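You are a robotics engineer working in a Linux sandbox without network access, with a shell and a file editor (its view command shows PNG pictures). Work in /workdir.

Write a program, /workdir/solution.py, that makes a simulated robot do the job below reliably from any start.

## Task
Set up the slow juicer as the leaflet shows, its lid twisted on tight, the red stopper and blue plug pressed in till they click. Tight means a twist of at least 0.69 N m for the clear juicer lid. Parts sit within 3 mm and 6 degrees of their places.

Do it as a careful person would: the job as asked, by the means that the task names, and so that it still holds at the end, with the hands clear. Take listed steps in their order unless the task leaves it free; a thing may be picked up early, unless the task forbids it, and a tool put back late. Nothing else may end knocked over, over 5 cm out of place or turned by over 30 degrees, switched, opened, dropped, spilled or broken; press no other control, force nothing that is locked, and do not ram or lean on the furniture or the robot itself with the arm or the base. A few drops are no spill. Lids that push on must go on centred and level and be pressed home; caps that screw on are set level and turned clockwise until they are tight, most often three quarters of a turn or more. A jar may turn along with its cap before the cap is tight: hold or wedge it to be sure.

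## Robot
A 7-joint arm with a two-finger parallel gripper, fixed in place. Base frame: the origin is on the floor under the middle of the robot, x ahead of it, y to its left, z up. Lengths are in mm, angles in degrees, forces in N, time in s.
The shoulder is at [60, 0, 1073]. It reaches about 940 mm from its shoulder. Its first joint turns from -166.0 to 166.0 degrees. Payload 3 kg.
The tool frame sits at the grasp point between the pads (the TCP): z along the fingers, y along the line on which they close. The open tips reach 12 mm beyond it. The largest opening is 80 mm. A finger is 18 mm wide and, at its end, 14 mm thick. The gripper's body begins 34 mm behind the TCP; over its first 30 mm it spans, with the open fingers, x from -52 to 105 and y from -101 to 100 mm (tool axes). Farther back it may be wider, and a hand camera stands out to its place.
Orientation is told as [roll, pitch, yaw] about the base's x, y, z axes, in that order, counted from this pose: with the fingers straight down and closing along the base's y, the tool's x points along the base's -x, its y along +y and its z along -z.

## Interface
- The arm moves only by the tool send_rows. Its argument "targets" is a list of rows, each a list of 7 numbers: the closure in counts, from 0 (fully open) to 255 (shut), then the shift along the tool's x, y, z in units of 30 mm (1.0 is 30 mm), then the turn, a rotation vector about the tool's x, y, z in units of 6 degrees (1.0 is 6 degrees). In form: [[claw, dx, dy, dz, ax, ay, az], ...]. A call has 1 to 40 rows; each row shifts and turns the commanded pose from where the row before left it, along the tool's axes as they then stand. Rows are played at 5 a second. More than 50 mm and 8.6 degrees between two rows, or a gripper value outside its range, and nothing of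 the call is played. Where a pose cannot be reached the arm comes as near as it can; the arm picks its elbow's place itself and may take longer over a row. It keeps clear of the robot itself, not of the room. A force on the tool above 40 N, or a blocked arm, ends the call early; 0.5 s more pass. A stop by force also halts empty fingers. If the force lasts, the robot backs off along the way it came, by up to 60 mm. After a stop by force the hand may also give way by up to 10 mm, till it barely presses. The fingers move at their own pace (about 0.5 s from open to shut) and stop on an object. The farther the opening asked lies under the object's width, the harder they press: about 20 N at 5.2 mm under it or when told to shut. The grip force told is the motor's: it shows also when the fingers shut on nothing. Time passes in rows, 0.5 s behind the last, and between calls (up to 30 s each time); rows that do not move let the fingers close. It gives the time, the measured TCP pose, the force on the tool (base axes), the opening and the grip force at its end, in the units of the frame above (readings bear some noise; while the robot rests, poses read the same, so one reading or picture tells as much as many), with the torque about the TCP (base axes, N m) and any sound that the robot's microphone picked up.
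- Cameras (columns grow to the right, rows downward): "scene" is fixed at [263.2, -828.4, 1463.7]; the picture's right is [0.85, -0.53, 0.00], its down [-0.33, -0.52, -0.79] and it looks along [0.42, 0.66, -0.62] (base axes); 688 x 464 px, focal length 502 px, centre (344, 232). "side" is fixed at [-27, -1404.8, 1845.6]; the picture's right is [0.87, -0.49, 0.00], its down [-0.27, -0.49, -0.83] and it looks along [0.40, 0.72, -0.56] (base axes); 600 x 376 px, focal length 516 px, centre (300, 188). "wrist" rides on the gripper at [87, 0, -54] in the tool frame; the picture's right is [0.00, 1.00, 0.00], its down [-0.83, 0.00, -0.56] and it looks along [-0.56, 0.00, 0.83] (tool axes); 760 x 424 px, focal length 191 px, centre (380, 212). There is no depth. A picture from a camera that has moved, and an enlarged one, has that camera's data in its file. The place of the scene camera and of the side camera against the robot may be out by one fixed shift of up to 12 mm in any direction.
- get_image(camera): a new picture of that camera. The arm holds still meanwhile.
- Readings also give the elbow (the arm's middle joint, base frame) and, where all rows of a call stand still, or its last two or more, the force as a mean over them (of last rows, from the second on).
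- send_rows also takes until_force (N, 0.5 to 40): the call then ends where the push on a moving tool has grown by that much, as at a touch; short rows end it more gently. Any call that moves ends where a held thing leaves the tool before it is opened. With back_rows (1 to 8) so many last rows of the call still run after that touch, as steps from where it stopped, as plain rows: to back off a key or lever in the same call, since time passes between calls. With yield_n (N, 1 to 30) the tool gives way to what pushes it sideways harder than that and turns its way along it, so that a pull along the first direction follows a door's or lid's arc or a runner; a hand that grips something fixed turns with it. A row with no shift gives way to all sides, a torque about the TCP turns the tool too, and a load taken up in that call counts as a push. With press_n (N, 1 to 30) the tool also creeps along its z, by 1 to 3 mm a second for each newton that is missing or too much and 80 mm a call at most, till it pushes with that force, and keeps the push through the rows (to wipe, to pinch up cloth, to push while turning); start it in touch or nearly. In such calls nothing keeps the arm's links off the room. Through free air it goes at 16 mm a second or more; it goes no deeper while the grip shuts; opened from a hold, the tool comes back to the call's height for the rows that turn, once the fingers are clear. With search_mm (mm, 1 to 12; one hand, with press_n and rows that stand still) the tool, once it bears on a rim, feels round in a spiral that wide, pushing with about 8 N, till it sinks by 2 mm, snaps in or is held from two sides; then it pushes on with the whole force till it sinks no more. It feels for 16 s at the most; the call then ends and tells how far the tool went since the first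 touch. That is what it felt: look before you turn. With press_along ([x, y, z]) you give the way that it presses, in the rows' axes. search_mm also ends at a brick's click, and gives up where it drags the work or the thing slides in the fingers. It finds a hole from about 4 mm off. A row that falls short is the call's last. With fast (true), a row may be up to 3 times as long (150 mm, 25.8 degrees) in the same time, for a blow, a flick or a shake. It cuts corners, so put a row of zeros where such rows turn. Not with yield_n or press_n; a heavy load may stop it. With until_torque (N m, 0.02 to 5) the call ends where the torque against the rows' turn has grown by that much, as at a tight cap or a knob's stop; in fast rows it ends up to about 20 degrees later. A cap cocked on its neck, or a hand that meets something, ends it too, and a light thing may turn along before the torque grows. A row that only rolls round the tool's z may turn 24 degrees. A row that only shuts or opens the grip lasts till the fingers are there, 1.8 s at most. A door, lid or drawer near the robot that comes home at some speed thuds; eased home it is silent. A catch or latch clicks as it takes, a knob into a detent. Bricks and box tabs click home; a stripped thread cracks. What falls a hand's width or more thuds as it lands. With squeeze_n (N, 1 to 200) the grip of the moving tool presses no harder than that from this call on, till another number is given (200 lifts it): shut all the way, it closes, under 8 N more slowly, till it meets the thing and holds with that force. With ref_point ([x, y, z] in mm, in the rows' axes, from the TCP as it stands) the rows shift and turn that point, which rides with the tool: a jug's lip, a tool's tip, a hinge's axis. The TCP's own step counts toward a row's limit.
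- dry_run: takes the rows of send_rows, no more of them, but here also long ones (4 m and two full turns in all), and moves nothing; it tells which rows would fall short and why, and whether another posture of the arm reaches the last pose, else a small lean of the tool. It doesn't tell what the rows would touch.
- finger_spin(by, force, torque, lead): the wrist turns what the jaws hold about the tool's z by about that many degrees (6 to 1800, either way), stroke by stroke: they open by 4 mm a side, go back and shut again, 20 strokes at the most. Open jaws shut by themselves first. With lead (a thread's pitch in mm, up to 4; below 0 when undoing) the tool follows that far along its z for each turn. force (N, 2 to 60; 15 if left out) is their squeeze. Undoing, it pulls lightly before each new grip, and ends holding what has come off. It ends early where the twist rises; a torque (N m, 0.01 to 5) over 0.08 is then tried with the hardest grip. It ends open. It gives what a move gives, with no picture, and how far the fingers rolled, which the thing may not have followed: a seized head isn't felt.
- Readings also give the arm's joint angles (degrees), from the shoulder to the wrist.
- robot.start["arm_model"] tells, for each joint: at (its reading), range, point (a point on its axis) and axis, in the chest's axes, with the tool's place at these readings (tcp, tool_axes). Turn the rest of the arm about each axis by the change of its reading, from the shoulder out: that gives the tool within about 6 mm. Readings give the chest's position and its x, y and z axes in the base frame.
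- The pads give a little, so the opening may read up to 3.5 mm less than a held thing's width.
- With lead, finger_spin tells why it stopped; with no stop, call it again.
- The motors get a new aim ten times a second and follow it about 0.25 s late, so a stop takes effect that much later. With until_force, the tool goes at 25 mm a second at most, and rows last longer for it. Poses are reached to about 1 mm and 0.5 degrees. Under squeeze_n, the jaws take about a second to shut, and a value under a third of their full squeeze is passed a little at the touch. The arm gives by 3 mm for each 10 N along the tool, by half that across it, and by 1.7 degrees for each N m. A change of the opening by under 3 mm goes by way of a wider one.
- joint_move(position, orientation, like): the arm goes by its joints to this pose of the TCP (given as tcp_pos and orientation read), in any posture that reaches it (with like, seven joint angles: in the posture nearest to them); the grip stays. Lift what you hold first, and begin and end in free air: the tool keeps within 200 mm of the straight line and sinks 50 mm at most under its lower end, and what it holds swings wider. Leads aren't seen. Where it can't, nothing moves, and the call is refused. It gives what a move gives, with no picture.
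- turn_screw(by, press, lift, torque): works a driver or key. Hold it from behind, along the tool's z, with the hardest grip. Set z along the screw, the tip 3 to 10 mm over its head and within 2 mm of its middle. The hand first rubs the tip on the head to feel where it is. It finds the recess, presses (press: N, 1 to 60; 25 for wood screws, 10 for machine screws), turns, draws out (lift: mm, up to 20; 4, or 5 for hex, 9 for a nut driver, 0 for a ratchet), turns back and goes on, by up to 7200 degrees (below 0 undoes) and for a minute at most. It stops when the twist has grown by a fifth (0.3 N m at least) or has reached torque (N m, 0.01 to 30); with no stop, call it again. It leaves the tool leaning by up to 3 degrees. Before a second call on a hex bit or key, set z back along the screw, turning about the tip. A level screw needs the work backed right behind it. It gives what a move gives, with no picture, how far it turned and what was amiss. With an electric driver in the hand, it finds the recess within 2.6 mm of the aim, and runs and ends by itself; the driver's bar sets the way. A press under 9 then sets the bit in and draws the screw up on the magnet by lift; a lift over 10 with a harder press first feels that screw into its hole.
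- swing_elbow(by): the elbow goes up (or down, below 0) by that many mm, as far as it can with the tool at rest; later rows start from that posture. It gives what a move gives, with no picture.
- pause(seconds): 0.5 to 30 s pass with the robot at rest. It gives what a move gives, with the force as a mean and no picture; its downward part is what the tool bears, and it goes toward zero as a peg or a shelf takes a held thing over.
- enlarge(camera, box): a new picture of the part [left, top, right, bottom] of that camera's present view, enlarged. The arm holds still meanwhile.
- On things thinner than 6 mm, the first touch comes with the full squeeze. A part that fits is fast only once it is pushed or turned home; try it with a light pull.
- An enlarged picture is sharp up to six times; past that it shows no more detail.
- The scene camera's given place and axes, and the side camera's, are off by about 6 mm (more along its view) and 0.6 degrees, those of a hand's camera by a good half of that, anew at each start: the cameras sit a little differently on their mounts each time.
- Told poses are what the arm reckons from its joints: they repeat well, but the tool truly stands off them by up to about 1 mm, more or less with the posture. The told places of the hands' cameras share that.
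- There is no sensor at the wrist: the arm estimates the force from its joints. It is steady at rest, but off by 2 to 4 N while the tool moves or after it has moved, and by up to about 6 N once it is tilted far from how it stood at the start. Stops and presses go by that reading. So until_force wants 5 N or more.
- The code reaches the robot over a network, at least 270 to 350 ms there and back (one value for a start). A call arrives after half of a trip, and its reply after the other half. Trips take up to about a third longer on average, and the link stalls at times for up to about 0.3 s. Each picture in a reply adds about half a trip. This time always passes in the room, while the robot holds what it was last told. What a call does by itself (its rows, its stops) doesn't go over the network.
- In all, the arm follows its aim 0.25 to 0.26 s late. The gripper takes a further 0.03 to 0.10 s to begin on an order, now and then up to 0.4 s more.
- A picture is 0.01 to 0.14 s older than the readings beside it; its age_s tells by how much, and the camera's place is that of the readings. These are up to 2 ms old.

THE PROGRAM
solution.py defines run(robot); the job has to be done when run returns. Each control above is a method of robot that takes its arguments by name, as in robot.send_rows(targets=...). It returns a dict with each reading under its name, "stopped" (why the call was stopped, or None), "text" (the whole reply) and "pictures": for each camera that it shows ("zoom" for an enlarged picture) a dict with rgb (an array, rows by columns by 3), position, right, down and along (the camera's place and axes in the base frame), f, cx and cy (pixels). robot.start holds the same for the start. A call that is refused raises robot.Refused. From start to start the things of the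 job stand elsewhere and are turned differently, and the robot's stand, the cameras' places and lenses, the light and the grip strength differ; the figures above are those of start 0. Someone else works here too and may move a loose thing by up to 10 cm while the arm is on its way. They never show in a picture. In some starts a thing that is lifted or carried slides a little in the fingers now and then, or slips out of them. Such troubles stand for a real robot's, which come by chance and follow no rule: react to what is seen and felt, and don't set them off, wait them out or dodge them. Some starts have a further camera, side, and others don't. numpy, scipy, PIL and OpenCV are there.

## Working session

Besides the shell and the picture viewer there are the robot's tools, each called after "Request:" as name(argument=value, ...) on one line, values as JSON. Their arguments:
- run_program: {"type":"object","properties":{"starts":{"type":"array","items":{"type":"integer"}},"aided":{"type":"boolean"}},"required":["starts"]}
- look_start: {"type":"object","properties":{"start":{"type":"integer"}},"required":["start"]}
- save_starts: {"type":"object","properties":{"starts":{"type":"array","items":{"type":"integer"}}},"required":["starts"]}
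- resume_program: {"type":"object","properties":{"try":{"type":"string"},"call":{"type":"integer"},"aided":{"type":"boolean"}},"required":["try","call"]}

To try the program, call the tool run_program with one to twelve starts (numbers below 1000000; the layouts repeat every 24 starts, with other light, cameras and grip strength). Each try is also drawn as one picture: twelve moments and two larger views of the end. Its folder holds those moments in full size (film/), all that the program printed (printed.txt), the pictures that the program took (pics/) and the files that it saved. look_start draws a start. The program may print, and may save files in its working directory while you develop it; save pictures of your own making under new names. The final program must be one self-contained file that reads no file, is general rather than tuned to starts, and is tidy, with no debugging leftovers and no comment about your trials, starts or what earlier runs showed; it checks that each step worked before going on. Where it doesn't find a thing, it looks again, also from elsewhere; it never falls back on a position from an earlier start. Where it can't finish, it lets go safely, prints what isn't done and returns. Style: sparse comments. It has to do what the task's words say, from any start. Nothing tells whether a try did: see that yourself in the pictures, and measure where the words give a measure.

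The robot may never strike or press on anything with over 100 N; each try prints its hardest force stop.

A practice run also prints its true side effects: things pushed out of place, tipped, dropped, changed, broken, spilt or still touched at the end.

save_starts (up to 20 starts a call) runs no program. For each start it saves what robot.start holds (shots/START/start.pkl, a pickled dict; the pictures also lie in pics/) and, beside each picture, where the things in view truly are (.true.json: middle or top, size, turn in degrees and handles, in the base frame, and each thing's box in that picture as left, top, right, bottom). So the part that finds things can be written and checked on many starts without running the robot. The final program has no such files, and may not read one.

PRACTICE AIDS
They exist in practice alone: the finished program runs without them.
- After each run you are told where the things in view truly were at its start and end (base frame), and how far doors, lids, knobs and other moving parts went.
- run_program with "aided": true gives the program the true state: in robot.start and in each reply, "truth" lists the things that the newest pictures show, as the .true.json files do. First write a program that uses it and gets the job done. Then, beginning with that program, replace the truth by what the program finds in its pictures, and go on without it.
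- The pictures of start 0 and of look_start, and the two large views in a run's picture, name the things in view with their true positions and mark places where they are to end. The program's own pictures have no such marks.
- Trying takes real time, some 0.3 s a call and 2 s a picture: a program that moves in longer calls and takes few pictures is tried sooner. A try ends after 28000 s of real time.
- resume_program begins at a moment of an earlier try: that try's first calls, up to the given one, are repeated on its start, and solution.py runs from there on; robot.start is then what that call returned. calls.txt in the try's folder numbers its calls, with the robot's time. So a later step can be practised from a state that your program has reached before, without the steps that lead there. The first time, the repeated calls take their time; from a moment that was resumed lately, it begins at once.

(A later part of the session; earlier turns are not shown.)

```bash
cd /workdir && sed -n 510,995p solution.py
```

```text
# ---------------------------------------------------------------- fitting

class Matches:
    """Candidate picture edges for every model edge point, in mm across the edge."""

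    def __init__(self, shape, poses, views, reach):
        rows = []
        for number, (pose, view) in enumerate(zip(poses, views)):
            points, pixels, normals, slope = view.edges(shape, pose)
            if len(points) < 8:
                continue
            scale = norm(slope)[:, None]
            strength, offset = view.crossings(pixels, normals, max(3, int(np.ceil(reach * np.median(scale)))))
            best = np.argsort(-strength * np.exp(-(offset / scale / max(reach, 2)) ** 2), axis=1)[:, :4]
            share = 25 / (len(points) + 40) / np.maximum(1 / scale[:, 0], 0.25) ** 2
            rows.append((points, slope / scale, np.take_along_axis(offset, best, 1) / scale,
                         np.take_along_axis(strength, best, 1), 1 / scale[:, 0], share, np.full(len(points), number)))
        self.found = bool(rows)
        if rows:
            self.points, self.way, self.offset, self.strength, self.pixel, self.share, self.view = map(
                np.concatenate, zip(*rows))

    def jacobian(self, pivot):
        return np.c_[self.way, np.cross(self.points - pivot, self.way)]

    def nearest(self, travel, width):
        """Weight and remaining gap of each point's likeliest edge after it has travelled so far."""
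        gap = self.offset - travel[..., None]
        weight = self.strength * np.exp(-0.5 * (gap / np.maximum(width, 0.8 * self.pixel)[:, None]) ** 2)
        best = weight.argmax(-1)[..., None]
        return np.take_along_axis(weight, best, -1)[..., 0], np.take_along_axis(gap, best, -1)[..., 0]

    def solve(self, jacobian, stiffness, rest, reach, tries):
        """Reweighted least squares from several starts, with a spring toward rest."""
        mean_square = jacobian.T @ jacobian / len(jacobian)
        spread = np.linalg.cholesky(np.linalg.inv(mean_square * 25 / reach ** 2 + stiffness))
        x = np.random.default_rng(0).normal(size=(tries, len(rest))) @ spread.T
        x[0] = 0
        for width in reach * np.array([0.45, 0.35, 0.28, 0.22, 0.2]):
            weight, gap = self.nearest(x @ jacobian.T, width)
            weighted = jacobian.T * (weight * self.share)[:, None]
            force = (weighted @ gap[..., None])[..., 0] + (rest - x) @ stiffness
            x = x + np.linalg.solve(weighted @ jacobian + stiffness, force[..., None])[..., 0]
        gain = self.nearest(x @ jacobian.T, width)[0] @ (self.share * np.maximum(width, self.pixel) ** 2)
        return x[np.argmax(gain - 0.5 * (((x - rest) @ stiffness) * (x - rest)).sum(1))]


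def springs(mm, degrees, axes=np.eye(3), lever=(0, 0, 0)):
    """Stiffness of a belief that a pose is right to so many mm and degrees along and about the axes.

    The belief holds at the end of a lever from the shape's middle.
    """
    both = np.kron(np.eye(2), axes)
    both[3:, :3] = np.cross(lever, axes.T).T
    return both @ np.diag(np.r_[np.ones(3) * mm, np.ones(3) * np.radians(degrees)] ** -2.0) @ both.T


RESTING = springs([2, 2, 0.3], [0.6, 0.6, 4])


class Fit:
    """The pose of a shape that best explains some pictures, with a score from 0 to 1 for each picture.

    Its spread is near 0 if the matched edges all run one way, as along the board's rim, and 0.5 for a circle.
    """
    spread = 0.0

    def __init__(self, shape, pose, views, reach=4.0, belief=None):
        belief = springs(15, 30) if belief is None else belief
        guess, slips, self.views = pose, np.zeros((len(views), 3)), views
        self.pose, self.score, self.scores, self.seen = pose, 0.0, np.zeros(len(views)), np.zeros(len(views))
        for round_, width in enumerate((reach, max(reach / 2, 1.5), 1.5)):
            matches = Matches(shape, [moved(pose, s) for s in slips], views, width)
            if not matches.found:
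                return
            pivot = apply(pose, shape.middle)
            jacobian = np.hstack([matches.jacobian(pivot)] +
                                 [matches.way * (matches.view == k)[:, None] for k in range(len(views))])
            stiffness = np.diag(np.r_[np.zeros(6), np.repeat([v.error ** -2 for v in views], 3)])
            stiffness[:6, :6] = belief
            if not shape.period:
                stiffness[3:6, 3:6] += 1e6 * np.outer(pose[:3, 2], pose[:3, 2])
            rest = np.r_[apply(guess, shape.middle) - pivot,
                         Rotation.from_matrix(guess[:3, :3] @ pose[:3, :3].T).as_rotvec(), -slips.ravel()]
            x = matches.solve(jacobian, stiffness, rest, width, (12, 6, 1)[round_])
            pose, slips = twisted(pose, x[:6], pivot), slips + x[6:].reshape(-1, 3)
        weight = matches.nearest(jacobian @ x, 0.4)[0]
        self.pose, across = pose, matches.way[:, :2]
        self.spread = np.linalg.eigvalsh(across.T * weight @ across)[0] / (weight.sum() + 1)
        for k, view in enumerate(views):
            mine = weight[matches.view == k]
            if len(mine):
                hue, seen = view.hues(shape, pose, slips[k:k + 1])
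                self.scores[k], self.seen[k] = mine.sum() / (len(mine) + 5) * min(1, hue[0] / 0.75), seen[0]
        self.score = float(self.scores @ self.seen / (self.seen.sum() + 0.1))


def sight_base(guess, view):
    """The base's pose as one picture has it."""
    offsets, options = np.vstack([grid(20, 2) + z * EZ for z in (-6, -2, 2, 6)]), []
    for yaw in (-2, 0, 2):
        scores = rough_scores(BASE, guess @ turn(EZ, yaw), offsets, [view], 1.5)
        options += [(scores[k], moved(guess @ turn(EZ, yaw), offsets[k])) for k in np.argsort(-scores)[:3]]
    fits = [Fit(BASE, pose, [view], 4, springs(8, [0.5, 0.5, 3]))
            for _, pose in sorted(options, key=lambda o: -o[0])[:5]]
    return max(fits, key=lambda f: f.score)


def calibrate(guess, views):
    """The base's pose and the hand camera's true mount, from pictures of the base taken all round."""
    fits = [sight_base(guess, view) for view in views]
    rows = [fit.score ** 2 * np.c_[np.eye(3, 2), -view.tool[:3, :3], apply(fit.pose, 50 * EZ) - (BOARD + 50) * EZ]
            for fit, view in zip(fits, views)]
    rows = np.vstack(rows + [0.02 * np.eye(3, 6, 2)])
    x = np.linalg.lstsq(rows[:, :5], rows[:, 5], rcond=None)[0]
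    base = shift(*x[:2], BOARD) @ turn(EZ, heading(sum(fit.score * fit.pose[:3, 0] for fit in fits)))
    mount, stiffness = moved(MOUNT, x[2:]), np.zeros((12, 12))
    stiffness[:6, :6], stiffness[6:, 6:] = springs([30, 30, 0.01], [0.01, 0.01, 10]), springs(4, 0.4)
    for reach in (3, 3, 2, 1.5, 1.5):
        for view in views:
            view.pose = view.tool @ mount
        matches = Matches(BASE, [base] * len(views), views, reach)
        if not matches.found:
            break
        jacobian = np.c_[matches.jacobian(base[:3, 3]), np.zeros((len(matches.view), 6))]
        for k, view in enumerate(views):
            mine = matches.view == k
            jacobian[mine, 6:] = -matches.jacobian(view.eye)[mine] @ np.kron(np.eye(2), view.tool[:3, :3])
        rest = np.r_[np.zeros(6), MOUNT[:3, 3] - mount[:3, 3],
                     Rotation.from_matrix(MOUNT[:3, :3] @ mount[:3, :3].T).as_rotvec()]
        x = matches.solve(jacobian, stiffness, rest, reach, 12 if reach > 2 else 1)
        base, mount = twisted(base, x[:6], base[:3, 3]), twisted(mount, x[6:], mount[:3, 3])
    for view in views:
        view.pose = view.tool @ mount
    return base, mount


def rough_scores(shape, pose, offsets, views, tolerance):
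    """A quick score of the pose at many offsets; colour first, then edges where the colour agrees."""
    hues, seen = np.transpose([view.hues(shape, pose, offsets, 30) for view in views], (1, 0, 2))
    hue = (hues * seen).sum(0) / (seen.sum(0) + 0.1)
    scores = np.zeros(len(offsets))
    alive = np.flatnonzero(hue > 0.3)
    if len(alive):
        middle = offsets[alive[np.argmin(norm(offsets[alive] - offsets[alive].mean(0)))]]
        for view, weight in zip(views, seen[:, alive]):
            if weight.any():
                scores[alive] += weight * view.outlines(shape, moved(pose, middle), offsets[alive] - middle, tolerance)
    return (scores / (seen.sum(0) + 0.3) + 0.1) * np.minimum(hue / 0.75, 1)


def grid(half, step):
    ticks = np.arange(-half, half + 1e-6, step)
    return np.stack(np.meshgrid(ticks, ticks, [0.0]), -1).reshape(-1, 3)


def best_spin(shape, pose, views):
    """The pose turned about its own axis to where the pictures agree best."""
    options = [pose @ turn(EZ, a) for a in np.arange(0, shape.period, 4)]
    still = np.zeros((1, 3))

    def worth(option):
        return sum((v.outlines(shape.marks, option, still, 2.0)[0] + 0.3) * v.hues(shape.marks, option, still)[0][0]
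                   for v in views)
    return max(options, key=worth) if options else pose


def find_base(views):
    """The base's pose from wide pictures: a big red patch at table height, then its outline."""
    best = None
    for view in views:
        _, _, stats, middles = cv2.connectedComponentsWithStats(np.uint8(view.colour("red") > 0.5))
        for k in 1 + np.argsort(-stats[1:, 4])[:4]:
            ray = view.pose[:3, :3] @ np.r_[(middles[k] - view.centre) / view.f, 1]
            spot = view.eye + ray * (BOARD + 45 - view.eye[2]) / ray[2]
            if ray[2] > 0 or norm(spot - SHOULDER) > 1100:
                continue
            offsets, options = grid(72, 6), []
            for yaw in heading(spot - SHOULDER) - 90 + np.arange(-84, 85, 7):
                pose = shift(*spot[:2], BOARD) @ turn(EZ, yaw)
                scores = rough_scores(BASE, pose, offsets, [view], 4.0)
                options.append((scores.max(), moved(pose, offsets[scores.argmax()])))
            for _, pose in sorted(options, key=lambda o: -o[0])[:3]:
                fit = Fit(BASE, pose, [view], 7, springs([30, 30, 0.1], [0.1, 0.1, 20]))
                if best is None or fit.score > best.score:
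                    best = fit
    return best


def find_leaflet(base, views):
    """The leaflet's pose, somewhere behind the board."""
    offsets, options = grid(140, 7), []
    for yaw in range(-21, 22, 3):
        pose = base @ shift(170, 240, TABLE - BOARD) @ turn(EZ, yaw)
        scores = rough_scores(LEAFLET, pose, offsets, views, 6.0)
        options.append((scores.max(), moved(pose, offsets[scores.argmax()])))
    fits = [Fit(LEAFLET, pose, views, 12, springs([30, 30, 0.1], [0.1, 0.1, 10]))
            for _, pose in sorted(options, key=lambda o: -o[0])[:3]]
    return max(fits, key=lambda f: f.score)


class Bench:
    """The table with the board and the base on it, the parts as last seen, and the grasps and finds that failed."""

    def __init__(self, base, leaflet=None, parts=(), failed=()):
        self.base, self.leaflet, self.parts, self.failed = base, leaflet, dict(parts), dict(failed)
        self.missed = {}

    def changed(self, parts):
        """A copy with some parts elsewhere; None takes a part away."""
        parts = {name: pose for name, pose in {**self.parts, **parts}.items() if pose is not None}
        return Bench(self.base, self.leaflet, parts, self.failed)

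    def local(self, points):
        return apply(inv(self.base), points)

    def ground(self, points):
        p = self.local(points)
        return np.where((np.abs(p[..., 0]) < 420) & (np.abs(p[..., 1] + 60) < 170), BOARD, TABLE)

    def tile(self, half, step):
        return grid(half, step) @ self.base[:3, :3].T

    def things(self, without=()):
        return [(BASE, self.base), (HOLDERS, self.base)] + [
            (SHAPES[name], pose) for name, pose in self.parts.items() if name not in without]

    def screen(self, views, *without, also=()):
        """Tells the views what may hide a thing."""
        for view in views:
            view.screens = [*view.hand, *self.things(without), *also]
            if "base" in without:
                view.screens = [s for s in view.screens if s[0] is not BASE]
        return views

    def stances(self, shape, spot, half, thorough):
        """Ways in which a part may lie near a spot: upright, tipped over an edge of the board, or any way."""
        x, y, _ = self.local(spot)
        near = half + min(shape.radius, 55)
        edges = [a for a, gap in ((0, x - 420), (90, y - 110), (180, x + 420), (270, y + 230)) if abs(gap) < near]
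        tips = [(0, 0)] + [(a, t) for a in edges for t in ((11, 24) if shape.size > 30 else (28,))]
        if shape.slender:
            tips = [(a, shape.lying) for a in range(0, 360, 10)] * thorough
        elif thorough:
            tips = [(0, 180)] + [(a, 20) for a in range(0, 360, 45)] + [(a, shape.lying) for a in range(0, 360, 20)]
        return [frame(self.base[:3, :3]) @ turn(EZ, a) @ turn(EY, t) for a, t in tips]

    def search(self, name, views, spots, half, thorough=False):
        """The best fit of a part whose middle is within half (mm) of one of the spots."""
        shape, options = SHAPES[name], []
        core, step = shape.core, min(4.0, shape.size / 5)
        others = self.things([name])
        self.screen(views, name)
        for spot in spots:
            spot = np.r_[spot[:2], BOARD + shape.height / 2]
            facing = best_views(views, spot + self.tile(half, half))
            if not facing or rough_colour(core, spot + self.tile(half + 12, 4), facing) < 0.25:
                continue
            for stance in self.stances(core, spot, half, thorough):
                pose = moved(stance, spot - apply(stance, shape.middle))
                offsets, cloud = self.tile(half + step / 2, step), apply(pose, core.hull)
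                feet = cloud[cloud[:, 2] < cloud[:, 2].min() + 25][::2]
                offsets[:, 2] = (self.ground(feet + offsets[:, None]) - feet[:, 2]).max(1)
                scores = rough_scores(core, pose, offsets, facing, 0.6 * step)
                for k in np.argsort(-scores)[:12]:
                    option = moved(pose, offsets[k])
                    if scores[k] > 0.1 and not overlaps(core, option, others) and not self.ruled_out(name, option):
                        options.append((scores[k], option, facing))
                        break
        fits = [Fit(core, pose, facing, 1.2 * step + 1)
                for _, pose, facing in sorted(options, key=lambda o: -o[0])[:20 if thorough else 6]]
        if shape.slender:
            fits = [self.settle(core, f, f.views) for f in fits if abs(f.pose[2, 2]) < 0.6]
        else:
            fits = [f for f in fits if f.spread > 0.12]
        fits = [f for f in fits if self.rests(core, f.pose) and not overlaps(core, f.pose, others)]
        if not fits:
            return None
        pose = max(fits, key=lambda f: f.score).pose
        views = [v for v in views if v.inside(v.project(apply(pose, shape.middle))[0], -20)]
        return self.settle(shape, Fit(shape, best_spin(shape, pose, views), views, 3), views)

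    def settle(self, shape, fit, views):
        """The fit stood or laid on the board or the table, if it is nearly so and the pictures agree.

        Pictures tell little of a slender thing's distance, so that is laid down without asking them.
        """
        middle, axis = apply(fit.pose, shape.middle), fit.pose[:3, 2]
        standing, flat = angle(axis, EZ) < 9, shape.slender and abs(axis[2]) < 0.3
        level = not np.ptp(self.ground(apply(fit.pose, shape.hull)))
        rest = EZ if standing else unit(axis * [1, 1, 0]) if flat and level else axis
        pose = shift(*middle) @ swing(axis, rest) @ shift(*-middle) @ fit.pose
        cloud, ray = apply(pose, shape.cloud), middle - views[-1].eye
        rise = (self.ground(cloud if flat else middle) - cloud[:, 2]).max()
        if not (standing and abs(rise) < 8 or axis[2] < 0.7 and level and abs(rise) < 5 or flat and -4 < rise < 25):
            return fit
        sideways = ray[:2] * np.clip(rise / min(ray[2], -1), -0.05, 0.05)
        rested = Fit(shape, moved(pose, (*sideways, rise)), views, 3, RESTING)
        return rested if flat or rested.score > 0.88 * fit.score else fit

    def rests(self, shape, pose):
        cloud, (x, y, _) = apply(pose, shape.hull), self.local(apply(pose, shape.middle))
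        return abs(x) < 620 and y > -285 and -7 < (cloud[:, 2] - self.ground(cloud)).min() < 14

    def ruled_out(self, name, pose):
        """True if close looks have twice failed to show the part about there."""
        return sum(norm((missed - pose)[:3, 3]) < 25 for missed in self.missed.get(name, ())) > 1


def best_views(views, points):
    """The sharpest views of a patch of points, two of which show nearly all of it."""
    share = {view: view.inside(view.project(points)[0]).mean() for view in views}
    ranked = sorted((v for v in views if share[v] > 0.3), key=lambda v: norm(v.eye - points.mean(0)) / v.f)
    whole = [v for v in ranked if share[v] > 0.8][:2]
    return whole + [v for v in ranked if v not in whole][:max(3 - len(whole), len(set(ranked[:2]) - set(whole)))]


def rough_colour(shape, points, views):
    """The most of a shape's main colour that the views show in any small patch of a square grid of points."""
    side = int(round(np.sqrt(len(points))))
    best = 0.0
    for view in views:
        rows, columns, inside = view.cells(points)
        patch = (view.colour(shape.main_colour)[rows, columns] * inside).astype(np.float32).reshape(side, side)
        best = max(best, cv2.blur(patch, (3, 3)).max())
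    return best


def overlaps(shape, pose, others):
    middle = apply(pose, shape.middle)
    for other, at in others:
        if other is not HOLDERS and norm(apply(at, other.middle) - middle) < shape.size + other.size:
            points = apply(inv(at) @ pose, shape.hull)
            if (other.distance(points) < -3).mean() > 0.05 or other.distance(apply(inv(at), [middle]))[0] < 0:
                return True
            if other is not BASE and norm((apply(at, other.middle) - middle)[:2]) < 0.7 * other.core.radius:
                return True
    return False


# ---------------------------------------------------------------- the arm

DOWN = frame(np.diag([-1.0, 1.0, -1.0]))
MOUNT = frame(np.array([[0, 1, 0], [-0.8272, 0, -0.5619], [-0.5619, 0, 0.8272]]).T, (87, 0, -53))
SHOULDER = np.array([60.0, 0.0, 1073.0])
UPPER_ARM, FOREARM, WRIST_OFFSET, WRIST_TO_TCP = 326.6, 392.8, 88.0, 207.0


def posture(tools):
    """Stretch (mm), the three wrist angles, and wrist and elbow places for tool poses, with the elbow up."""
    z = tools[..., :3, 2]
    hub = tools[..., :3, 3] - WRIST_TO_TCP * z - SHOULDER
    forearm = unit(hub * [1, 1, 0])
    level = np.cross(EZ, forearm)
    for _ in range(8):
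        hinge, along = unit(np.cross(forearm, z)), (forearm * z).sum(-1, keepdims=True)
        side = np.where(((hinge * level).sum(-1, keepdims=True) < -0.3) & (along > 0.87), -1, 1)
        link = side * unit(forearm - along * z)
        wrist = hub - WRIST_OFFSET * link
        stretch, out = norm(wrist), unit(wrist * [1, 1, 0])
        cos = (stretch ** 2 + FOREARM ** 2 - UPPER_ARM ** 2) / (2 * stretch * FOREARM)
        pitch = (np.arcsin(wrist[..., 2] / stretch) - np.arccos(np.clip(cos, -1, 1)))[..., None]
        forearm = unit(forearm + out * np.cos(pitch - 0.2116) + EZ * np.sin(pitch - 0.2116))
    hinge, level = side * unit(np.cross(forearm, z)), np.cross(EZ, out)
    roll = np.degrees(np.arctan2((np.cross(level, hinge) * forearm).sum(-1), (level * hinge).sum(-1)))
    bend = side[..., 0] * np.degrees(np.arccos(np.clip((forearm * z).sum(-1), -1, 1)))
    spin = np.degrees(np.arctan2((link * tools[..., :3, 1]).sum(-1), -(link * tools[..., :3, 0]).sum(-1)))
    elbow = wrist - FOREARM * (out * np.cos(pitch) + EZ * np.sin(pitch))
    return stretch, roll, bend, wrap(spin + 45) - 45, wrist + SHOULDER, elbow + SHOULDER


def strain(tools):
    """0 for an easy posture, 1 at the limit of what the arm does well."""
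    stretch, roll, bend, spin, _, _ = posture(tools)
    return np.max([(stretch - 660) / 56, (330 - stretch) / 80, (np.abs(roll) - 60) / 50,
                   np.maximum((40 - bend) / 55, 0) ** 0.6, (np.abs(spin + 45) - 120) / 34], axis=0)


def aimed(position, yaw, lean=(0, 0)):
    """A tool pose: fingers down, turned by yaw, then their tips swung toward lean (x, y in degrees)."""
    tip = Rotation.from_rotvec(np.radians([lean[1], -lean[0], 0])).as_matrix()
    return frame(tip @ (turn(EZ, yaw) @ DOWN)[:3, :3], position)


def attitude(tool):
    """Yaw, counted on the side that the wrist can turn through, and lean of a tool pose."""
    z = tool[:3, 2]
    upright = swing(z, -EZ) @ tool
    outward = heading(tool[:3, 3] - SHOULDER)
    _, roll, _, spin, _, _ = posture(tool)
    near = outward - spin - roll * 0.85
    return near + wrap(heading(-upright[:3, 0]) - near), unit(z[:2]) * angle(z, -EZ)


def between(a, b, step=40.0, degrees=8.0):
    """Poses along the straight way from a to b, without a."""
    (yaw_a, lean_a), (yaw_b, lean_b) = attitude(a), attitude(b)
    if turn_between(a, b) < 20:
        yaw_b = yaw_a + wrap(yaw_b - yaw_a)
    yawed, leaned = abs(yaw_b - yaw_a), norm(lean_b - lean_a)
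    skew = np.sin(np.radians(max(norm(lean_a), norm(lean_b))))
    swept = np.sqrt(yawed ** 2 + leaned ** 2 + 2 * skew * yawed * leaned)
    count = int(max(1, np.ceil(norm(b[:3, 3] - a[:3, 3]) / step), np.ceil(swept / degrees)))
    return [aimed(a[:3, 3] + s * (b[:3, 3] - a[:3, 3]), yaw_a + s * (yaw_b - yaw_a), lean_a + s * (lean_b - lean_a))
            for s in np.arange(1, count + 1) / count]


class Arm:
    def __init__(self, robot):
        self.robot, self.claw, self.mount, self.heard = robot, 0.0, MOUNT, ""
        self.note(robot.start)

    def note(self, reply):
        """Takes over the readings of a reply; False if something stopped the call."""
        self.reply = reply
        self.tool = frame(Rotation.from_euler("xyz", reply["orientation"], degrees=True).as_matrix(),
                          reply["tcp_pos"]) @ DOWN
        self.width = reply["grip_width"]
        self.heard += str(reply.get("heard") or "")
        return not reply["stopped"]

    def play(self, steps, **options):
        """Plays steps (shift in mm and turn in degrees, tool axes) on from the commanded pose."""
        rows = [[self.claw, *map(float, np.divide(step, [30, 30, 30, 6, 6, 6]))] for step in steps]
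        return self.note(self.robot.send_rows(targets=rows, **options))

    def follow(self, poses, **options):
        for first in range(0, len(poses), 40):
            steps = [inv(a) @ b for a, b in zip([self.tool, *poses[first:]], poses[first:first + 40])]
            if not self.play([[*s[:3, 3], *Rotation.from_matrix(s[:3, :3]).as_rotvec(degrees=True)] for s in steps],
                             **options):
                return False
        return True

    def go(self, goal, step=40.0, **options):
        return self.follow(between(self.tool, goal, step, min(8.0, step)), **options)

    def nudge(self, offset, count=1):
        """Shifts the commanded pose (base axes), whether or not the tool has kept up with it."""
        return self.play([[*offset @ self.tool[:3, :3] / count, 0, 0, 0]] * count)

    def feel(self, goal, step, force, slack):
        """Moves until a touch, and on with more force if that came early; gives the mm still to go."""
        for limit in (force, force + 4):
            self.go(goal, step, until_force=limit)
            left = norm(goal[:3, 3] - self.tool[:3, 3])
            if left < slack:
                break
        return left

    def straighten(self):
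        """Brings the arm back to its elbow-up posture with the tool where it is."""
        _, roll, bend, spin, wrist, elbow = posture(self.tool)
        joints, outward = self.reply["joint angles"], heading(wrist - SHOULDER)
        if abs(joints[4] - roll) > 70 or abs(joints[0] - outward) > 25:
            pitch = 90 - angle(elbow - SHOULDER, (wrist - SHOULDER) * [1, 1, 0])
            like = [outward, pitch - 14.6, 0, joints[3], float(roll), float(bend), float(spin)]
            with contextlib.suppress(self.robot.Refused):
                self.note(self.robot.joint_move(position=self.reply["tcp_pos"], orientation=self.reply["orientation"],
                                                like=like))
        if norm(self.reply["elbow"] - elbow) > 70:
            with contextlib.suppress(self.robot.Refused):
                self.note(self.robot.swing_elbow(by=float(max(elbow[2] - self.reply["elbow"][2], 10))))

    def set_claw(self, opening):
        self.claw = float(np.clip(255 * (1 - opening / 80), 0, 255))

    def grip(self, opening, **options):
        self.set_claw(opening)
        self.follow([self.tool], **options)

    def look(self, points=None):
        """A picture from the hand camera, enlarged on the points."""
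        box = [141, 0, 619, 267]
        if points is not None:
            q = apply(inv(self.tool @ self.mount), points)
            pixels = np.clip([380, 212] + 191 * q[:, :2] / np.maximum(q[:, 2:], 10), 0, [760, 424])
            zoom = np.clip((np.array([760, 424]) / (np.ptp(pixels, axis=0) + 8)).min(), 1, 6)
            half = np.array([380, 212]) / zoom
            middle = np.clip((pixels.min(0) + pixels.max(0)) / 2, half, [760, 424] - half)
            box = [int(round(v)) for v in (*middle - half, *middle + half)]
        return View(self.robot.enlarge(camera="wrist", box=box)["pictures"]["zoom"], self.tool, self.mount)


# ---------------------------------------------------------------- grips and clearance
```

```bash
cd /workdir && sed -n 995,1376p solution.py
```

```text
class Part:
    """How a part is held and where it goes.

    It is gripped at a radius where it is width wide; each grip is a height on the part and how far that point lies
    ahead of the TCP. It may slide by play mm before it leaves the fingers. It sits at seat in the frame of its host
    and first meets that entry mm higher. Its fits score about usual. A tight part is let go proud mm over its seat
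    and then pressed home.
    """

    def __init__(self, radius, width, grips, host, seat, entry, usual, proud=0, clicks=False, play=15):
        self.radius, self.width, self.grips, self.usual, self.play = radius, width, grips, usual, play
        self.host, self.seat, self.entry, self.proud, self.clicks = host, shift(*seat), entry, proud, clicks


PARTS = {
    "juice beaker": Part(0, 57, ((47, 2), (47, 7)), "base", (-101, 0, 8), 4, 0.45),
    "pulp beaker": Part(0, 57, ((47, 2), (47, 7)), "base", (101, 0, 8), 4, 0.6),
    "sieve": Part(0, 59, ((24, 5), (24, 7.5), (24, 10)), "juice beaker", (0, 0, 40), 18, 0.65),
    "drum": Part(53, 4, ((44, 2), (50, 6.5)), "base", (0, 0, 80), 36, 0.47),
    "stopper": Part(0, 18, ((18, 5), (18, 7), (18, 9.5), (21, 7), (12, 8)), "drum", (-88, 0, 34), 8, 0.6, 4, True),
    "plug": Part(0, 24, ((18, 5), (18, 7), (18, 9.5), (21, 7), (12, 8)), "drum", (86, 0, 34), 8, 0.6, 4, True),
    "seal": Part(0, 34, ((10, 4), (10, 6), (10, 8), (10, 10)), "base", (0, 0, 86), 50, 0.6, 12),
    "wiper": Part(47.2, 5.3, ((59, 4.5), (59, 7.5)), "drum", (0, 0, 6), 50, 0.6),
    "strainer": Part(41.8, 3.8, ((71, 6.5), (71, 9)), "drum", (0, 0, 6), 64, 0.58),
    "auger": Part(0, 24, ((77, 2), (77, 7)), "base", (0, 0, 98), 64, 0.48),
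    "lid": Part(0, 48, ((82, 2), (82, 7)), "drum", (0, 0, 48.3), 48, 0.4),
    "hopper": Part(43.9, 4, ((37, 6.5), (37, 9), (39, 9)), "lid", (0, 0, 82), 14, 0.52),
    "pusher": Part(0, 26, ((68, 2), (68, 7)), "hopper", (0, 0, -20), 62, 0.55),
    "brush": Part(0, 12, ((66, 2), (66, 6), (66, 9), (61, 11.2), (59, 13.2)), "base", (68, -54, 8), 26, 0.45, play=42),
}
# radius, width and grips at the foot of a part that has fallen over
FOOT_GRIPS = {
    "juice beaker": (0, 53, ((11, 2), (11, 7))), "pulp beaker": (0, 53, ((11, 2), (11, 7))),
    "wiper": (47.2, 5.3, ((4, 4.5), (4, 7.5))), "strainer": (0, 67, ((6, 2), (6, 7))),
    "hopper": (0, 56, ((6, 5), (6, 8))),
}
# distances from the axis at which a lying part is held by its two ends
END_GRIPS = {"stopper": (5, 8), "plug": (5, 8), "wiper": (48,)}
SPINS = np.array([turn(EZ, a) for a in range(0, 360, 10)])
LEANS = (0, 10, 20, 32, 45, 60, 80, 100, 125, 150, 180)
ODD_LEANS = (5, 15, 26, 38, 52, 66, 72, 85, 90, 95, 104, 108, 112, 116, 120, 133, 141, 160, 170)


def hand_boxes(opening, shut=80):
    """Corners of the hand's boxes on its +y side: the finger on its way to shut, then body, camera and wrist."""
    y, inner = opening / 2, min(opening, shut) / 2
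    return np.array([[(-9, inner, -7), (9, y + 14, 12)], [(-10, inner, -21), (10, y + 20, -7)],
                     [(-11, inner, -34), (11, y + 26, -21)], [(-24, 0, -60), (24, 101, -34)],
                     [(-32, 0, -145), (32, 103, -60)], [(73, 0, -85), (110, 17, -36)], [(0, 0, -100), (90, 14, -56)],
                     [(-54, 0, -100), (0, 19, -41)], [(-48, 0, -290), (48, 48, -130)]], float)


def hand_shape(opening):
    return Shape(*(Block(None, low * [1, side, 1], high * [1, side, 1])
                   for low, high in hand_boxes(opening)[:4] for side in (-1, 1)), step=30)


def box_corners(box, poses):
    corners = np.array([(x, side * y, z) for x in box[:, 0] for y in box[:, 1] for z in box[:, 2] for side in (-1, 1)])
    return corners @ poses[:, :3, :3].transpose(0, 2, 1) + poses[:, None, :3, 3]


def near(points, spots, reach):
    low, high = spots.reshape(-1, 3).min(0) - reach, spots.reshape(-1, 3).max(0) + reach
    return points[((points > low) & (points < high)).all(1)]


def box_gaps(boxes, poses, points, reach=26):
    """For each pose and box, the distance to the nearest point, up to reach; the boxes are mirrored in y."""
    gaps, back = np.full((len(poses), len(boxes)), float(reach)), inv(poses).astype(np.float32)
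    for k, box in enumerate(boxes.astype(np.float32)):
        close = near(points, box_corners(box, poses), reach).astype(np.float32)
        if len(close):
            local = back[:, :3, :3] @ close.T + back[:, :3, 3:]
            local[:, 1] = np.abs(local[:, 1])
            local -= np.clip(local, box[0, :, None], box[1, :, None])
            gaps[:, k] = np.minimum(np.sqrt(np.einsum("nip,nip->np", local, local).min(1)), reach)
    return gaps


class Room:
    """The free space round the things on the bench, the named part left out."""

    def __init__(self, bench, name=None):
        self.bench = bench
        things = bench.things([name]) + [(LEAFLET, bench.leaflet)]
        points = np.vstack([apply(pose, shape.cloud) for shape, pose in things])
        cells = np.round(points / 3.5).astype(int) @ [1, 10 ** 3, 10 ** 6]
        self.points = points[np.unique(cells, return_index=True)[1]]

    def headroom(self, points):
        """Distance of points from the board, the table, and the leaflet with its stand."""
        x, y, z = np.moveaxis(self.bench.local(points), -1, 0)
        board = np.max([np.abs(x) - 420, np.abs(y + 60) - 170, z], axis=0)
        u, v, w = np.moveaxis(apply(inv(self.bench.leaflet), points), -1, 0)
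        leaflet = np.max([np.abs(u) - 210, 0.5 * w - 0.866 * v, w - 260], axis=0) - 6
        return np.min([board, z + BOARD - TABLE, leaflet], axis=0)

    def gaps(self, tools, opening, shut=80):
        """Clearance of each of the hand's boxes, and of the arm behind it, for each tool pose."""
        boxes = hand_boxes(opening, shut)
        corners = np.stack([box_corners(box, tools) for box in boxes], 1)
        hand = np.minimum(box_gaps(boxes, tools, self.points), self.headroom(corners).min(2))
        wrist, elbow = posture(tools)[4:]
        links = wrist[:, None] + np.array([0, 0.2, 0.4, 0.6])[:, None] * (elbow - wrist)[:, None]
        arm, points = self.headroom(links).min(1), near(self.points, links, 110)[::4]
        if len(points):
            arm = np.minimum(arm, norm(links[:, :, None] - points).min((1, 2)))
        return np.c_[hand, arm - 70]

    def spins(self, shape, goal, final):
        """The spins in which a part may stand at a goal: those of its symmetry, or all that leave it free."""
        if final or not shape.marks:
            return range(0, len(SPINS), shape.period // 10 or 1)
        close = near(self.points, goal[:3, 3], shape.size + 50)
        return [k for k, spin in enumerate(SPINS) if (shape.distance(apply(inv(goal @ spin), close)) > 12).all()]

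    def cost(self, tools, width, opening, offsets):
        """The cost of working at each tool pose, passing through the offsets (base axes) from it."""
        path = np.repeat(tools[:, None], offsets.shape[1], 1)
        path[..., :3, 3] += offsets
        effort = strain(path).max(1)
        lean = np.degrees(np.arccos(np.clip(-tools[:, 2, 2], -1, 1)))
        cost = np.where((effort < 1) & (lean < 84), 3 * effort ** 2 + 6 * effort ** 6 + (lean / 45) ** 2, np.inf)
        alive = np.flatnonzero(cost < np.inf)
        if len(alive):
            gaps = self.gaps(path[alive].reshape(-1, 4, 4), opening, width)
            gaps = gaps.reshape(len(alive), offsets.shape[1], -1).min(1)
            crowding = 2 * np.exp(-gaps / [2, 3, 3, 6, 8, 8, 8, 6, 10, 15]).sum(1) + 6 * np.exp(-gaps[:, 3:] / 2).sum(1)
            cost[alive] += np.where((gaps > [0.6, 1, 1, 1, 1, 1.5, 1.5, 1, 3, 5]).all(1), crowding, np.inf)
        return cost


def ways_in(tools):
    """Offsets that the hand passes when it comes along its fingers and leaves upward."""
    stations = (0, 0), (22, 0), (45, 0), (0, 35), (45, 60)
    return np.stack([-back * tools[:, :3, 2] + up * EZ for back, up in stations], 1)


class Hold:
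    """A tool pose in a part's frame, the part's width between the fingers, and how poor a grip that is."""

    def __init__(self, pose, width, cost=0.0):
        self.pose, self.width, self.cost = pose, width, cost


def holds_at(name, radius, width, grips, least_lean=0):
    """The holds at one place on a part; leans between the usual ones are a last resort."""
    leans = sorted({wrap(side * a) for a in (*LEANS, *ODD_LEANS) for side in (1, -1) if a >= least_lean}, key=abs)
    for flip, lean, (height, depth) in itertools.product((0, 180) if radius else (0,), leans, grips):
        pose = shift(0, radius, height) @ DOWN @ turn(EZ, flip) @ turn(EY, lean) @ shift(z=-depth)
        gaps = box_gaps(hand_boxes(width + 8), pose[None], SHAPES[name].cloud)[0]
        end_on = name == "brush" and angle(apply(pose, MOUNT[:3, 3]) - height * EZ, EZ) < 30
        if gaps[0] > 0.4 and gaps[1:3].min() > 1 and gaps[3:].min() > 4:
            cost = min(abs(lean) / 25, 3) + 0.3 * (depth - grips[0][1]) + 4 * end_on
            yield Hold(pose, width, cost + 10 * (abs(lean) in ODD_LEANS))


@functools.cache
def holds(name):
    """The ways to hold a part, best first."""
    part, shape = PARTS[name], SHAPES[name]
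    found = list(holds_at(name, part.radius, part.width, part.grips))
    if name in FOOT_GRIPS:
        found += holds_at(name, *FOOT_GRIPS[name], 100)
    for side, depth in itertools.product((90, -90), END_GRIPS.get(name, ())):
        pose = shift(*shape.middle) @ turn(EX, side) @ shift(z=-depth)
        found.append(Hold(pose, shape.height, 4 + 0.3 * min(depth, 8)))
    return sorted(found, key=lambda hold: hold.cost)


class Move:
    """A part, a hold on it, the opening to come with, and the pose in which it is to be let go."""

    def __init__(self, cost=np.inf, name=None, hold=None, opening=80, goal=None, final=False):
        self.cost, self.name, self.hold, self.opening, self.goal, self.final = cost, name, hold, opening, goal, final

    def plus(self, cost):
        return Move(self.cost + cost, self.name, self.hold, self.opening, self.goal, self.final)


def cheapest(*moves):
    return min(moves, key=lambda move: move.cost)


def seat_of(bench, name):
    part = PARTS[name]
    return (bench.base if part.host == "base" else bench.parts[part.host]) @ part.seat


def drop_costs(room, name, hold, goal, final):
    """The cost of letting a part go at the goal, for each spin of the hold about the part's axis."""
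    part = PARTS[name]
    drops = moved(goal, (max(part.proud - 4, 0) if final else 3 * (goal[2, 2] < 0.7)) * EZ) @ SPINS @ hold.pose
    if final and part.clicks and apply(hold.pose, [(-9, 0, 12), (9, 0, 12)])[:, 2].min() < 8:
        return np.full(len(SPINS), np.inf)
    rise = np.tile([0, 0, part.entry + part.play if final else 15], (len(drops), 1, 1))
    return room.cost(drops, hold.width, hold.width + 8, np.concatenate([ways_in(drops), rise], 1))


def plan_move(bench, name, goals=None):
    """The best single move of a part to its seat, or else to one of the goals."""
    room, final, best = Room(bench, name), goals is None, Move()
    shape = SHAPES[name]
    goals = [(goal, room.spins(shape, goal, final)) for goal in ([seat_of(bench, name)] if final else goals)]
    for hold in holds(name):
        if hold.cost > best.cost:
            break
        picks, openings = bench.parts[name] @ SPINS @ hold.pose, (min(hold.width + 18, 80), hold.width + 8)
        taking = hold.cost + np.array([room.cost(picks, hold.width, opening, ways_in(picks)) + 1.5 * k
                                       for k, opening in enumerate(openings)])
        if shape.marks:
            taking[:, box_gaps(hand_boxes(openings[0]), SPINS @ hold.pose, shape.marks.cloud).min(1) < 0.4] = np.inf
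        taking += 4 * sum(np.einsum("nij,ij->n", picks[:, :3, :3], failed[:3, :3]) > 2.85
                          for failed in bench.failed.get(name, ())) ** 2
        for goal, spins in goals:
            if taking.min() >= best.cost:
                break
            leaving = drop_costs(room, name, hold, goal, final)
            for k in spins:
                total = taking + np.roll(leaving, -k)
                wide, spin = np.unravel_index(total.argmin(), total.shape)
                best = cheapest(best, Move(total[wide, spin], name, Hold(SPINS[spin] @ hold.pose, hold.width),
                                           openings[wide], goal @ SPINS[k], final))
    return best


def plan_drop(bench, name, hold, goals=None):
    """The best way to let go of a part that is in the hand: at its seat, or else at one of the goals."""
    room, final, best = Room(bench, name), goals is None, Move()
    for goal in [seat_of(bench, name)] if final else goals:
        costs = drop_costs(room, name, hold, goal, final)
        for k in room.spins(SHAPES[name], goal, final):
            best = cheapest(best, Move(costs[k], name, hold, 80, goal @ SPINS[k], final))
    return best


def open_spots(bench, name):
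    """Two roomy, level places for a part, away from the edge if it may roll; the brush lies there."""
    radius = SHAPES[name].size if name == "brush" else SHAPES[name].core.radius
    spots = apply(bench.base, [(x, y, 0) for x in range(-500, 501, 20) for y in range(-220, 201, 20)])
    rim = spots[:, None] + ring(radius + 12, 12)
    level, reach = bench.ground(rim), norm((spots - SHOULDER)[:, :2])
    room = Room(bench, name)
    space = np.array([norm(room.points[::3, :2] - spot[:2]).min() for spot in spots]) - radius
    worth = np.minimum(space, 110) - 0.03 * norm(spots - bench.parts[name][:3, 3])
    worth -= 0.4 * np.maximum(np.abs(reach - 570) - 110, 0)
    if bench.parts[name][2, 2] < 0.7:
        x, y, _ = bench.local(spots).T
        worth -= 0.6 * (np.maximum(np.abs(x) - 380, 0) + np.maximum(-100 - y, 0))
    worth -= 1000 * ((np.ptp(level, axis=1) > 0) | (room.headroom(spots + 40 * EZ) < 30)) + 500 * (space < 20)
    first = worth.argmax()
    second = np.where(norm(spots - spots[first]) > 120, worth, -np.inf).argmax()
    chosen = (first, second) if worth[second] > -300 else (first,)
    poses = [frame(bench.base[:3, :3], (*spots[k, :2], level[k, 0])) for k in chosen]
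    return laid_down(name, poses, (-100, -130, -70)) if name == "brush" else poses


def laid_down(name, spots, ways=(-80, 0, 80, 150, -150), raised=0):
    """Poses of a part on its side at the spots, its top turned from outward and its foot raised by so many degrees."""
    shape, poses = SHAPES[name], []
    for spot in spots:
        for way in ways:
            pose = turn(EZ, heading(spot[:3, 3] - SHOULDER) + way) @ turn(EY, shape.lying + raised)
            pose = pose @ shift(*-shape.middle)
            poses.append(moved(pose, spot[:3, 3] - apply(pose, shape.hull)[:, 2].min() * EZ))
    return poses


def cost_from(bench, name, spots):
    """The cost of seating a lying part, or else of standing it up at one of the spots first."""
    cost = plan_move(bench, name).cost
    return cost if cost < np.inf else min(plan_move(bench, name, spots).cost + 20, 80)


def plan_laying(bench, name, spots, due):
    """The best move that lays a part on its side; one that is due is laid so that it can be seated from there."""
    shape, on_head, best = SHAPES[name], bench.parts[name][2, 2] < -0.7, Move()
    after = [cost_from(bench.changed({name: flat}), name, spots) if due else 0 for flat in laid_down(name, spots)]
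    for limit, penalty in ((min(after) + 5, 0), (np.inf, 10))[:1 + due]:
        for raised in (0, 12, 25) if on_head else (0,):
            goals = [goal for goal, cost in zip(laid_down(name, spots, raised=raised), after) if cost <= limit]
            best = cheapest(best, plan_move(bench, name, goals).plus(penalty + raised * shape.radius / 80))
        if best.name:
            return best.plus(max(min(after) - 15, 0))
    return plan_move(bench, name, laid_down(name, spots, (0,), 180 - shape.lying)).plus(80) if on_head else best


def plan_aside(bench, name, movable, depth=2):
    """The first move toward standing a part in the open, if need be after turning it or clearing its neighbours."""
    spots, upright = open_spots(bench, name), bench.parts[name][2, 2]
    best = plan_move(bench, name, spots).plus(12 * (name == "brush")) if upright > -0.7 else Move()
    if best.cost > 22 and upright < 0.7 and name != "brush":
        best = cheapest(best, plan_laying(bench, name, spots, depth == 2 and name == movable[0]).plus(12))
    for other in movable if depth and best.cost > 8 else ():
        apart = norm((bench.parts[other] - bench.parts[name])[:2, 3]) - SHAPES[other].core.radius
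        if other != name and apart < 115 and SHAPES[other].height > 35:
            rest = [n for n in movable if n != other]
            after = plan_aside(bench.changed({other: None}), name, rest, depth - 1).cost + 3
            move = plan_aside(bench, other, [n for n in rest if n != name], 0) if after < best.cost else Move()
            if move.name and norm((move.goal - bench.parts[other])[:2, 3]) > 50:
                best = cheapest(best, move.plus(after))
    return best


def plan_next(bench, name, loose):
    """The next move toward seating a part."""
    movable = [n for n in loose if n in bench.parts]
    if name in ("juice beaker", "pulp beaker", "drum"):
        future = bench.changed({name: seat_of(bench, name)})
        for later in movable:
            if later not in (name, "brush") and norm((bench.parts[later] - future.parts[name])[:2, 3]) < 170:
                then = plan_aside(future, later, [n for n in movable if n != name]).cost
                if then > 8:
                    now = plan_aside(bench, later, movable)
                    if now.cost + 3 < then or 20 < now.cost < np.inf:
                        return now
    best = plan_move(bench, name)
    if best.cost < 7:
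        return best
    ideal = plan_move(bench.changed({name: open_spots(bench, name)[0]}), name).cost
    if best.cost > ideal + 5:
        best = cheapest(best, plan_aside(bench, name, movable).plus(ideal + 4))
    return best


def within_reach(tool, least_bend=-15):
    """The pose, drawn toward or away from the shoulder until the arm holds it with ease."""
    for _ in range(40):
        stretch, _, bend, _, _, _ = posture(tool)
        if 280 < stretch < 706 and bend > least_bend:
            break
        tool = moved(tool, (-8 if stretch >= 706 else 8) * unit((tool[:3, 3] - SHOULDER) * [1, 1, 0]))
    return tool


def clearances(tools, room, opening, load):
    """The least gap round the hand and its load, a shape and its pose in the hand, for each tool pose."""
    gaps = [room.gaps(tools, opening).min(1)]
    if load:
        hull, carried = load[0].hull, tools @ load[1]
        gaps.append(box_gaps(np.array([[hull.min(0) * [1, 0, 1], hull.max(0)]]), carried, room.points)[:, 0])
        gaps.append([room.headroom(apply(pose, hull)).min() for pose in carried])
    return np.min(gaps, axis=0)


def kept_low(start, crossing, room, opening, load):
    """The crossing, sunk toward the start's height for as long as the way is free, so that a load cannot fall far."""
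    rise = crossing[0, 2, 3] - start[2, 3]
    track = [moved(start, rise * EZ), *between(moved(start, rise * EZ), crossing[0]), *crossing[1:]]
    poses, count = [crossing[0]] * (len(track) - len(crossing)) + list(crossing), len(track)
    for drop in np.linspace(0, rise, int(rise / 25) + 2)[1:]:
        lower = [within_reach(moved(pose, -drop * EZ), min(20, posture(pose)[2] - 2)) for pose in track[:count]]
        count = np.append(clearances(np.array(lower), room, opening, load) > 25, False).argmin()
        if count < 3:
            break
        poses[:count - 2] = lower[:count - 2]
    return poses


def plan_route(start, goal, room, opening, load=None):
    """Poses that rise, cross above everything and sink to the goal."""
    best, level = None, max(start[2, 3], goal[2, 3])
    for height in level + np.arange(0, 300, 25):
        a, b = (within_reach(moved(p, (height - p[2, 3]) * EZ)) if height > p[2, 3] else p for p in (start, goal))
        crossing, least_bend = np.array([a, *between(a, b)]), min(22, posture(a)[2], posture(b)[2]) - 2
        crossing[1:-1] = np.reshape([within_reach(p, least_bend) for p in crossing[1:-1]], (-1, 4, 4))
        gap = clearances(crossing, room, opening, load).min()
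        if best is None or gap > best[0] + 3:
            best = gap, crossing
        if gap > 25:
            break
    path = [start]
    for pose in [*(kept_low(start, best[1], room, opening, load) if load else best[1]), goal]:
        if norm(pose[:3, 3] - path[-1][:3, 3]) > 0.01 or turn_between(pose, path[-1]) > 0.01:
            path += between(path[-1], pose, 45.0, 8.4)
    return path[1:]


# ---------------------------------------------------------------- the job
```

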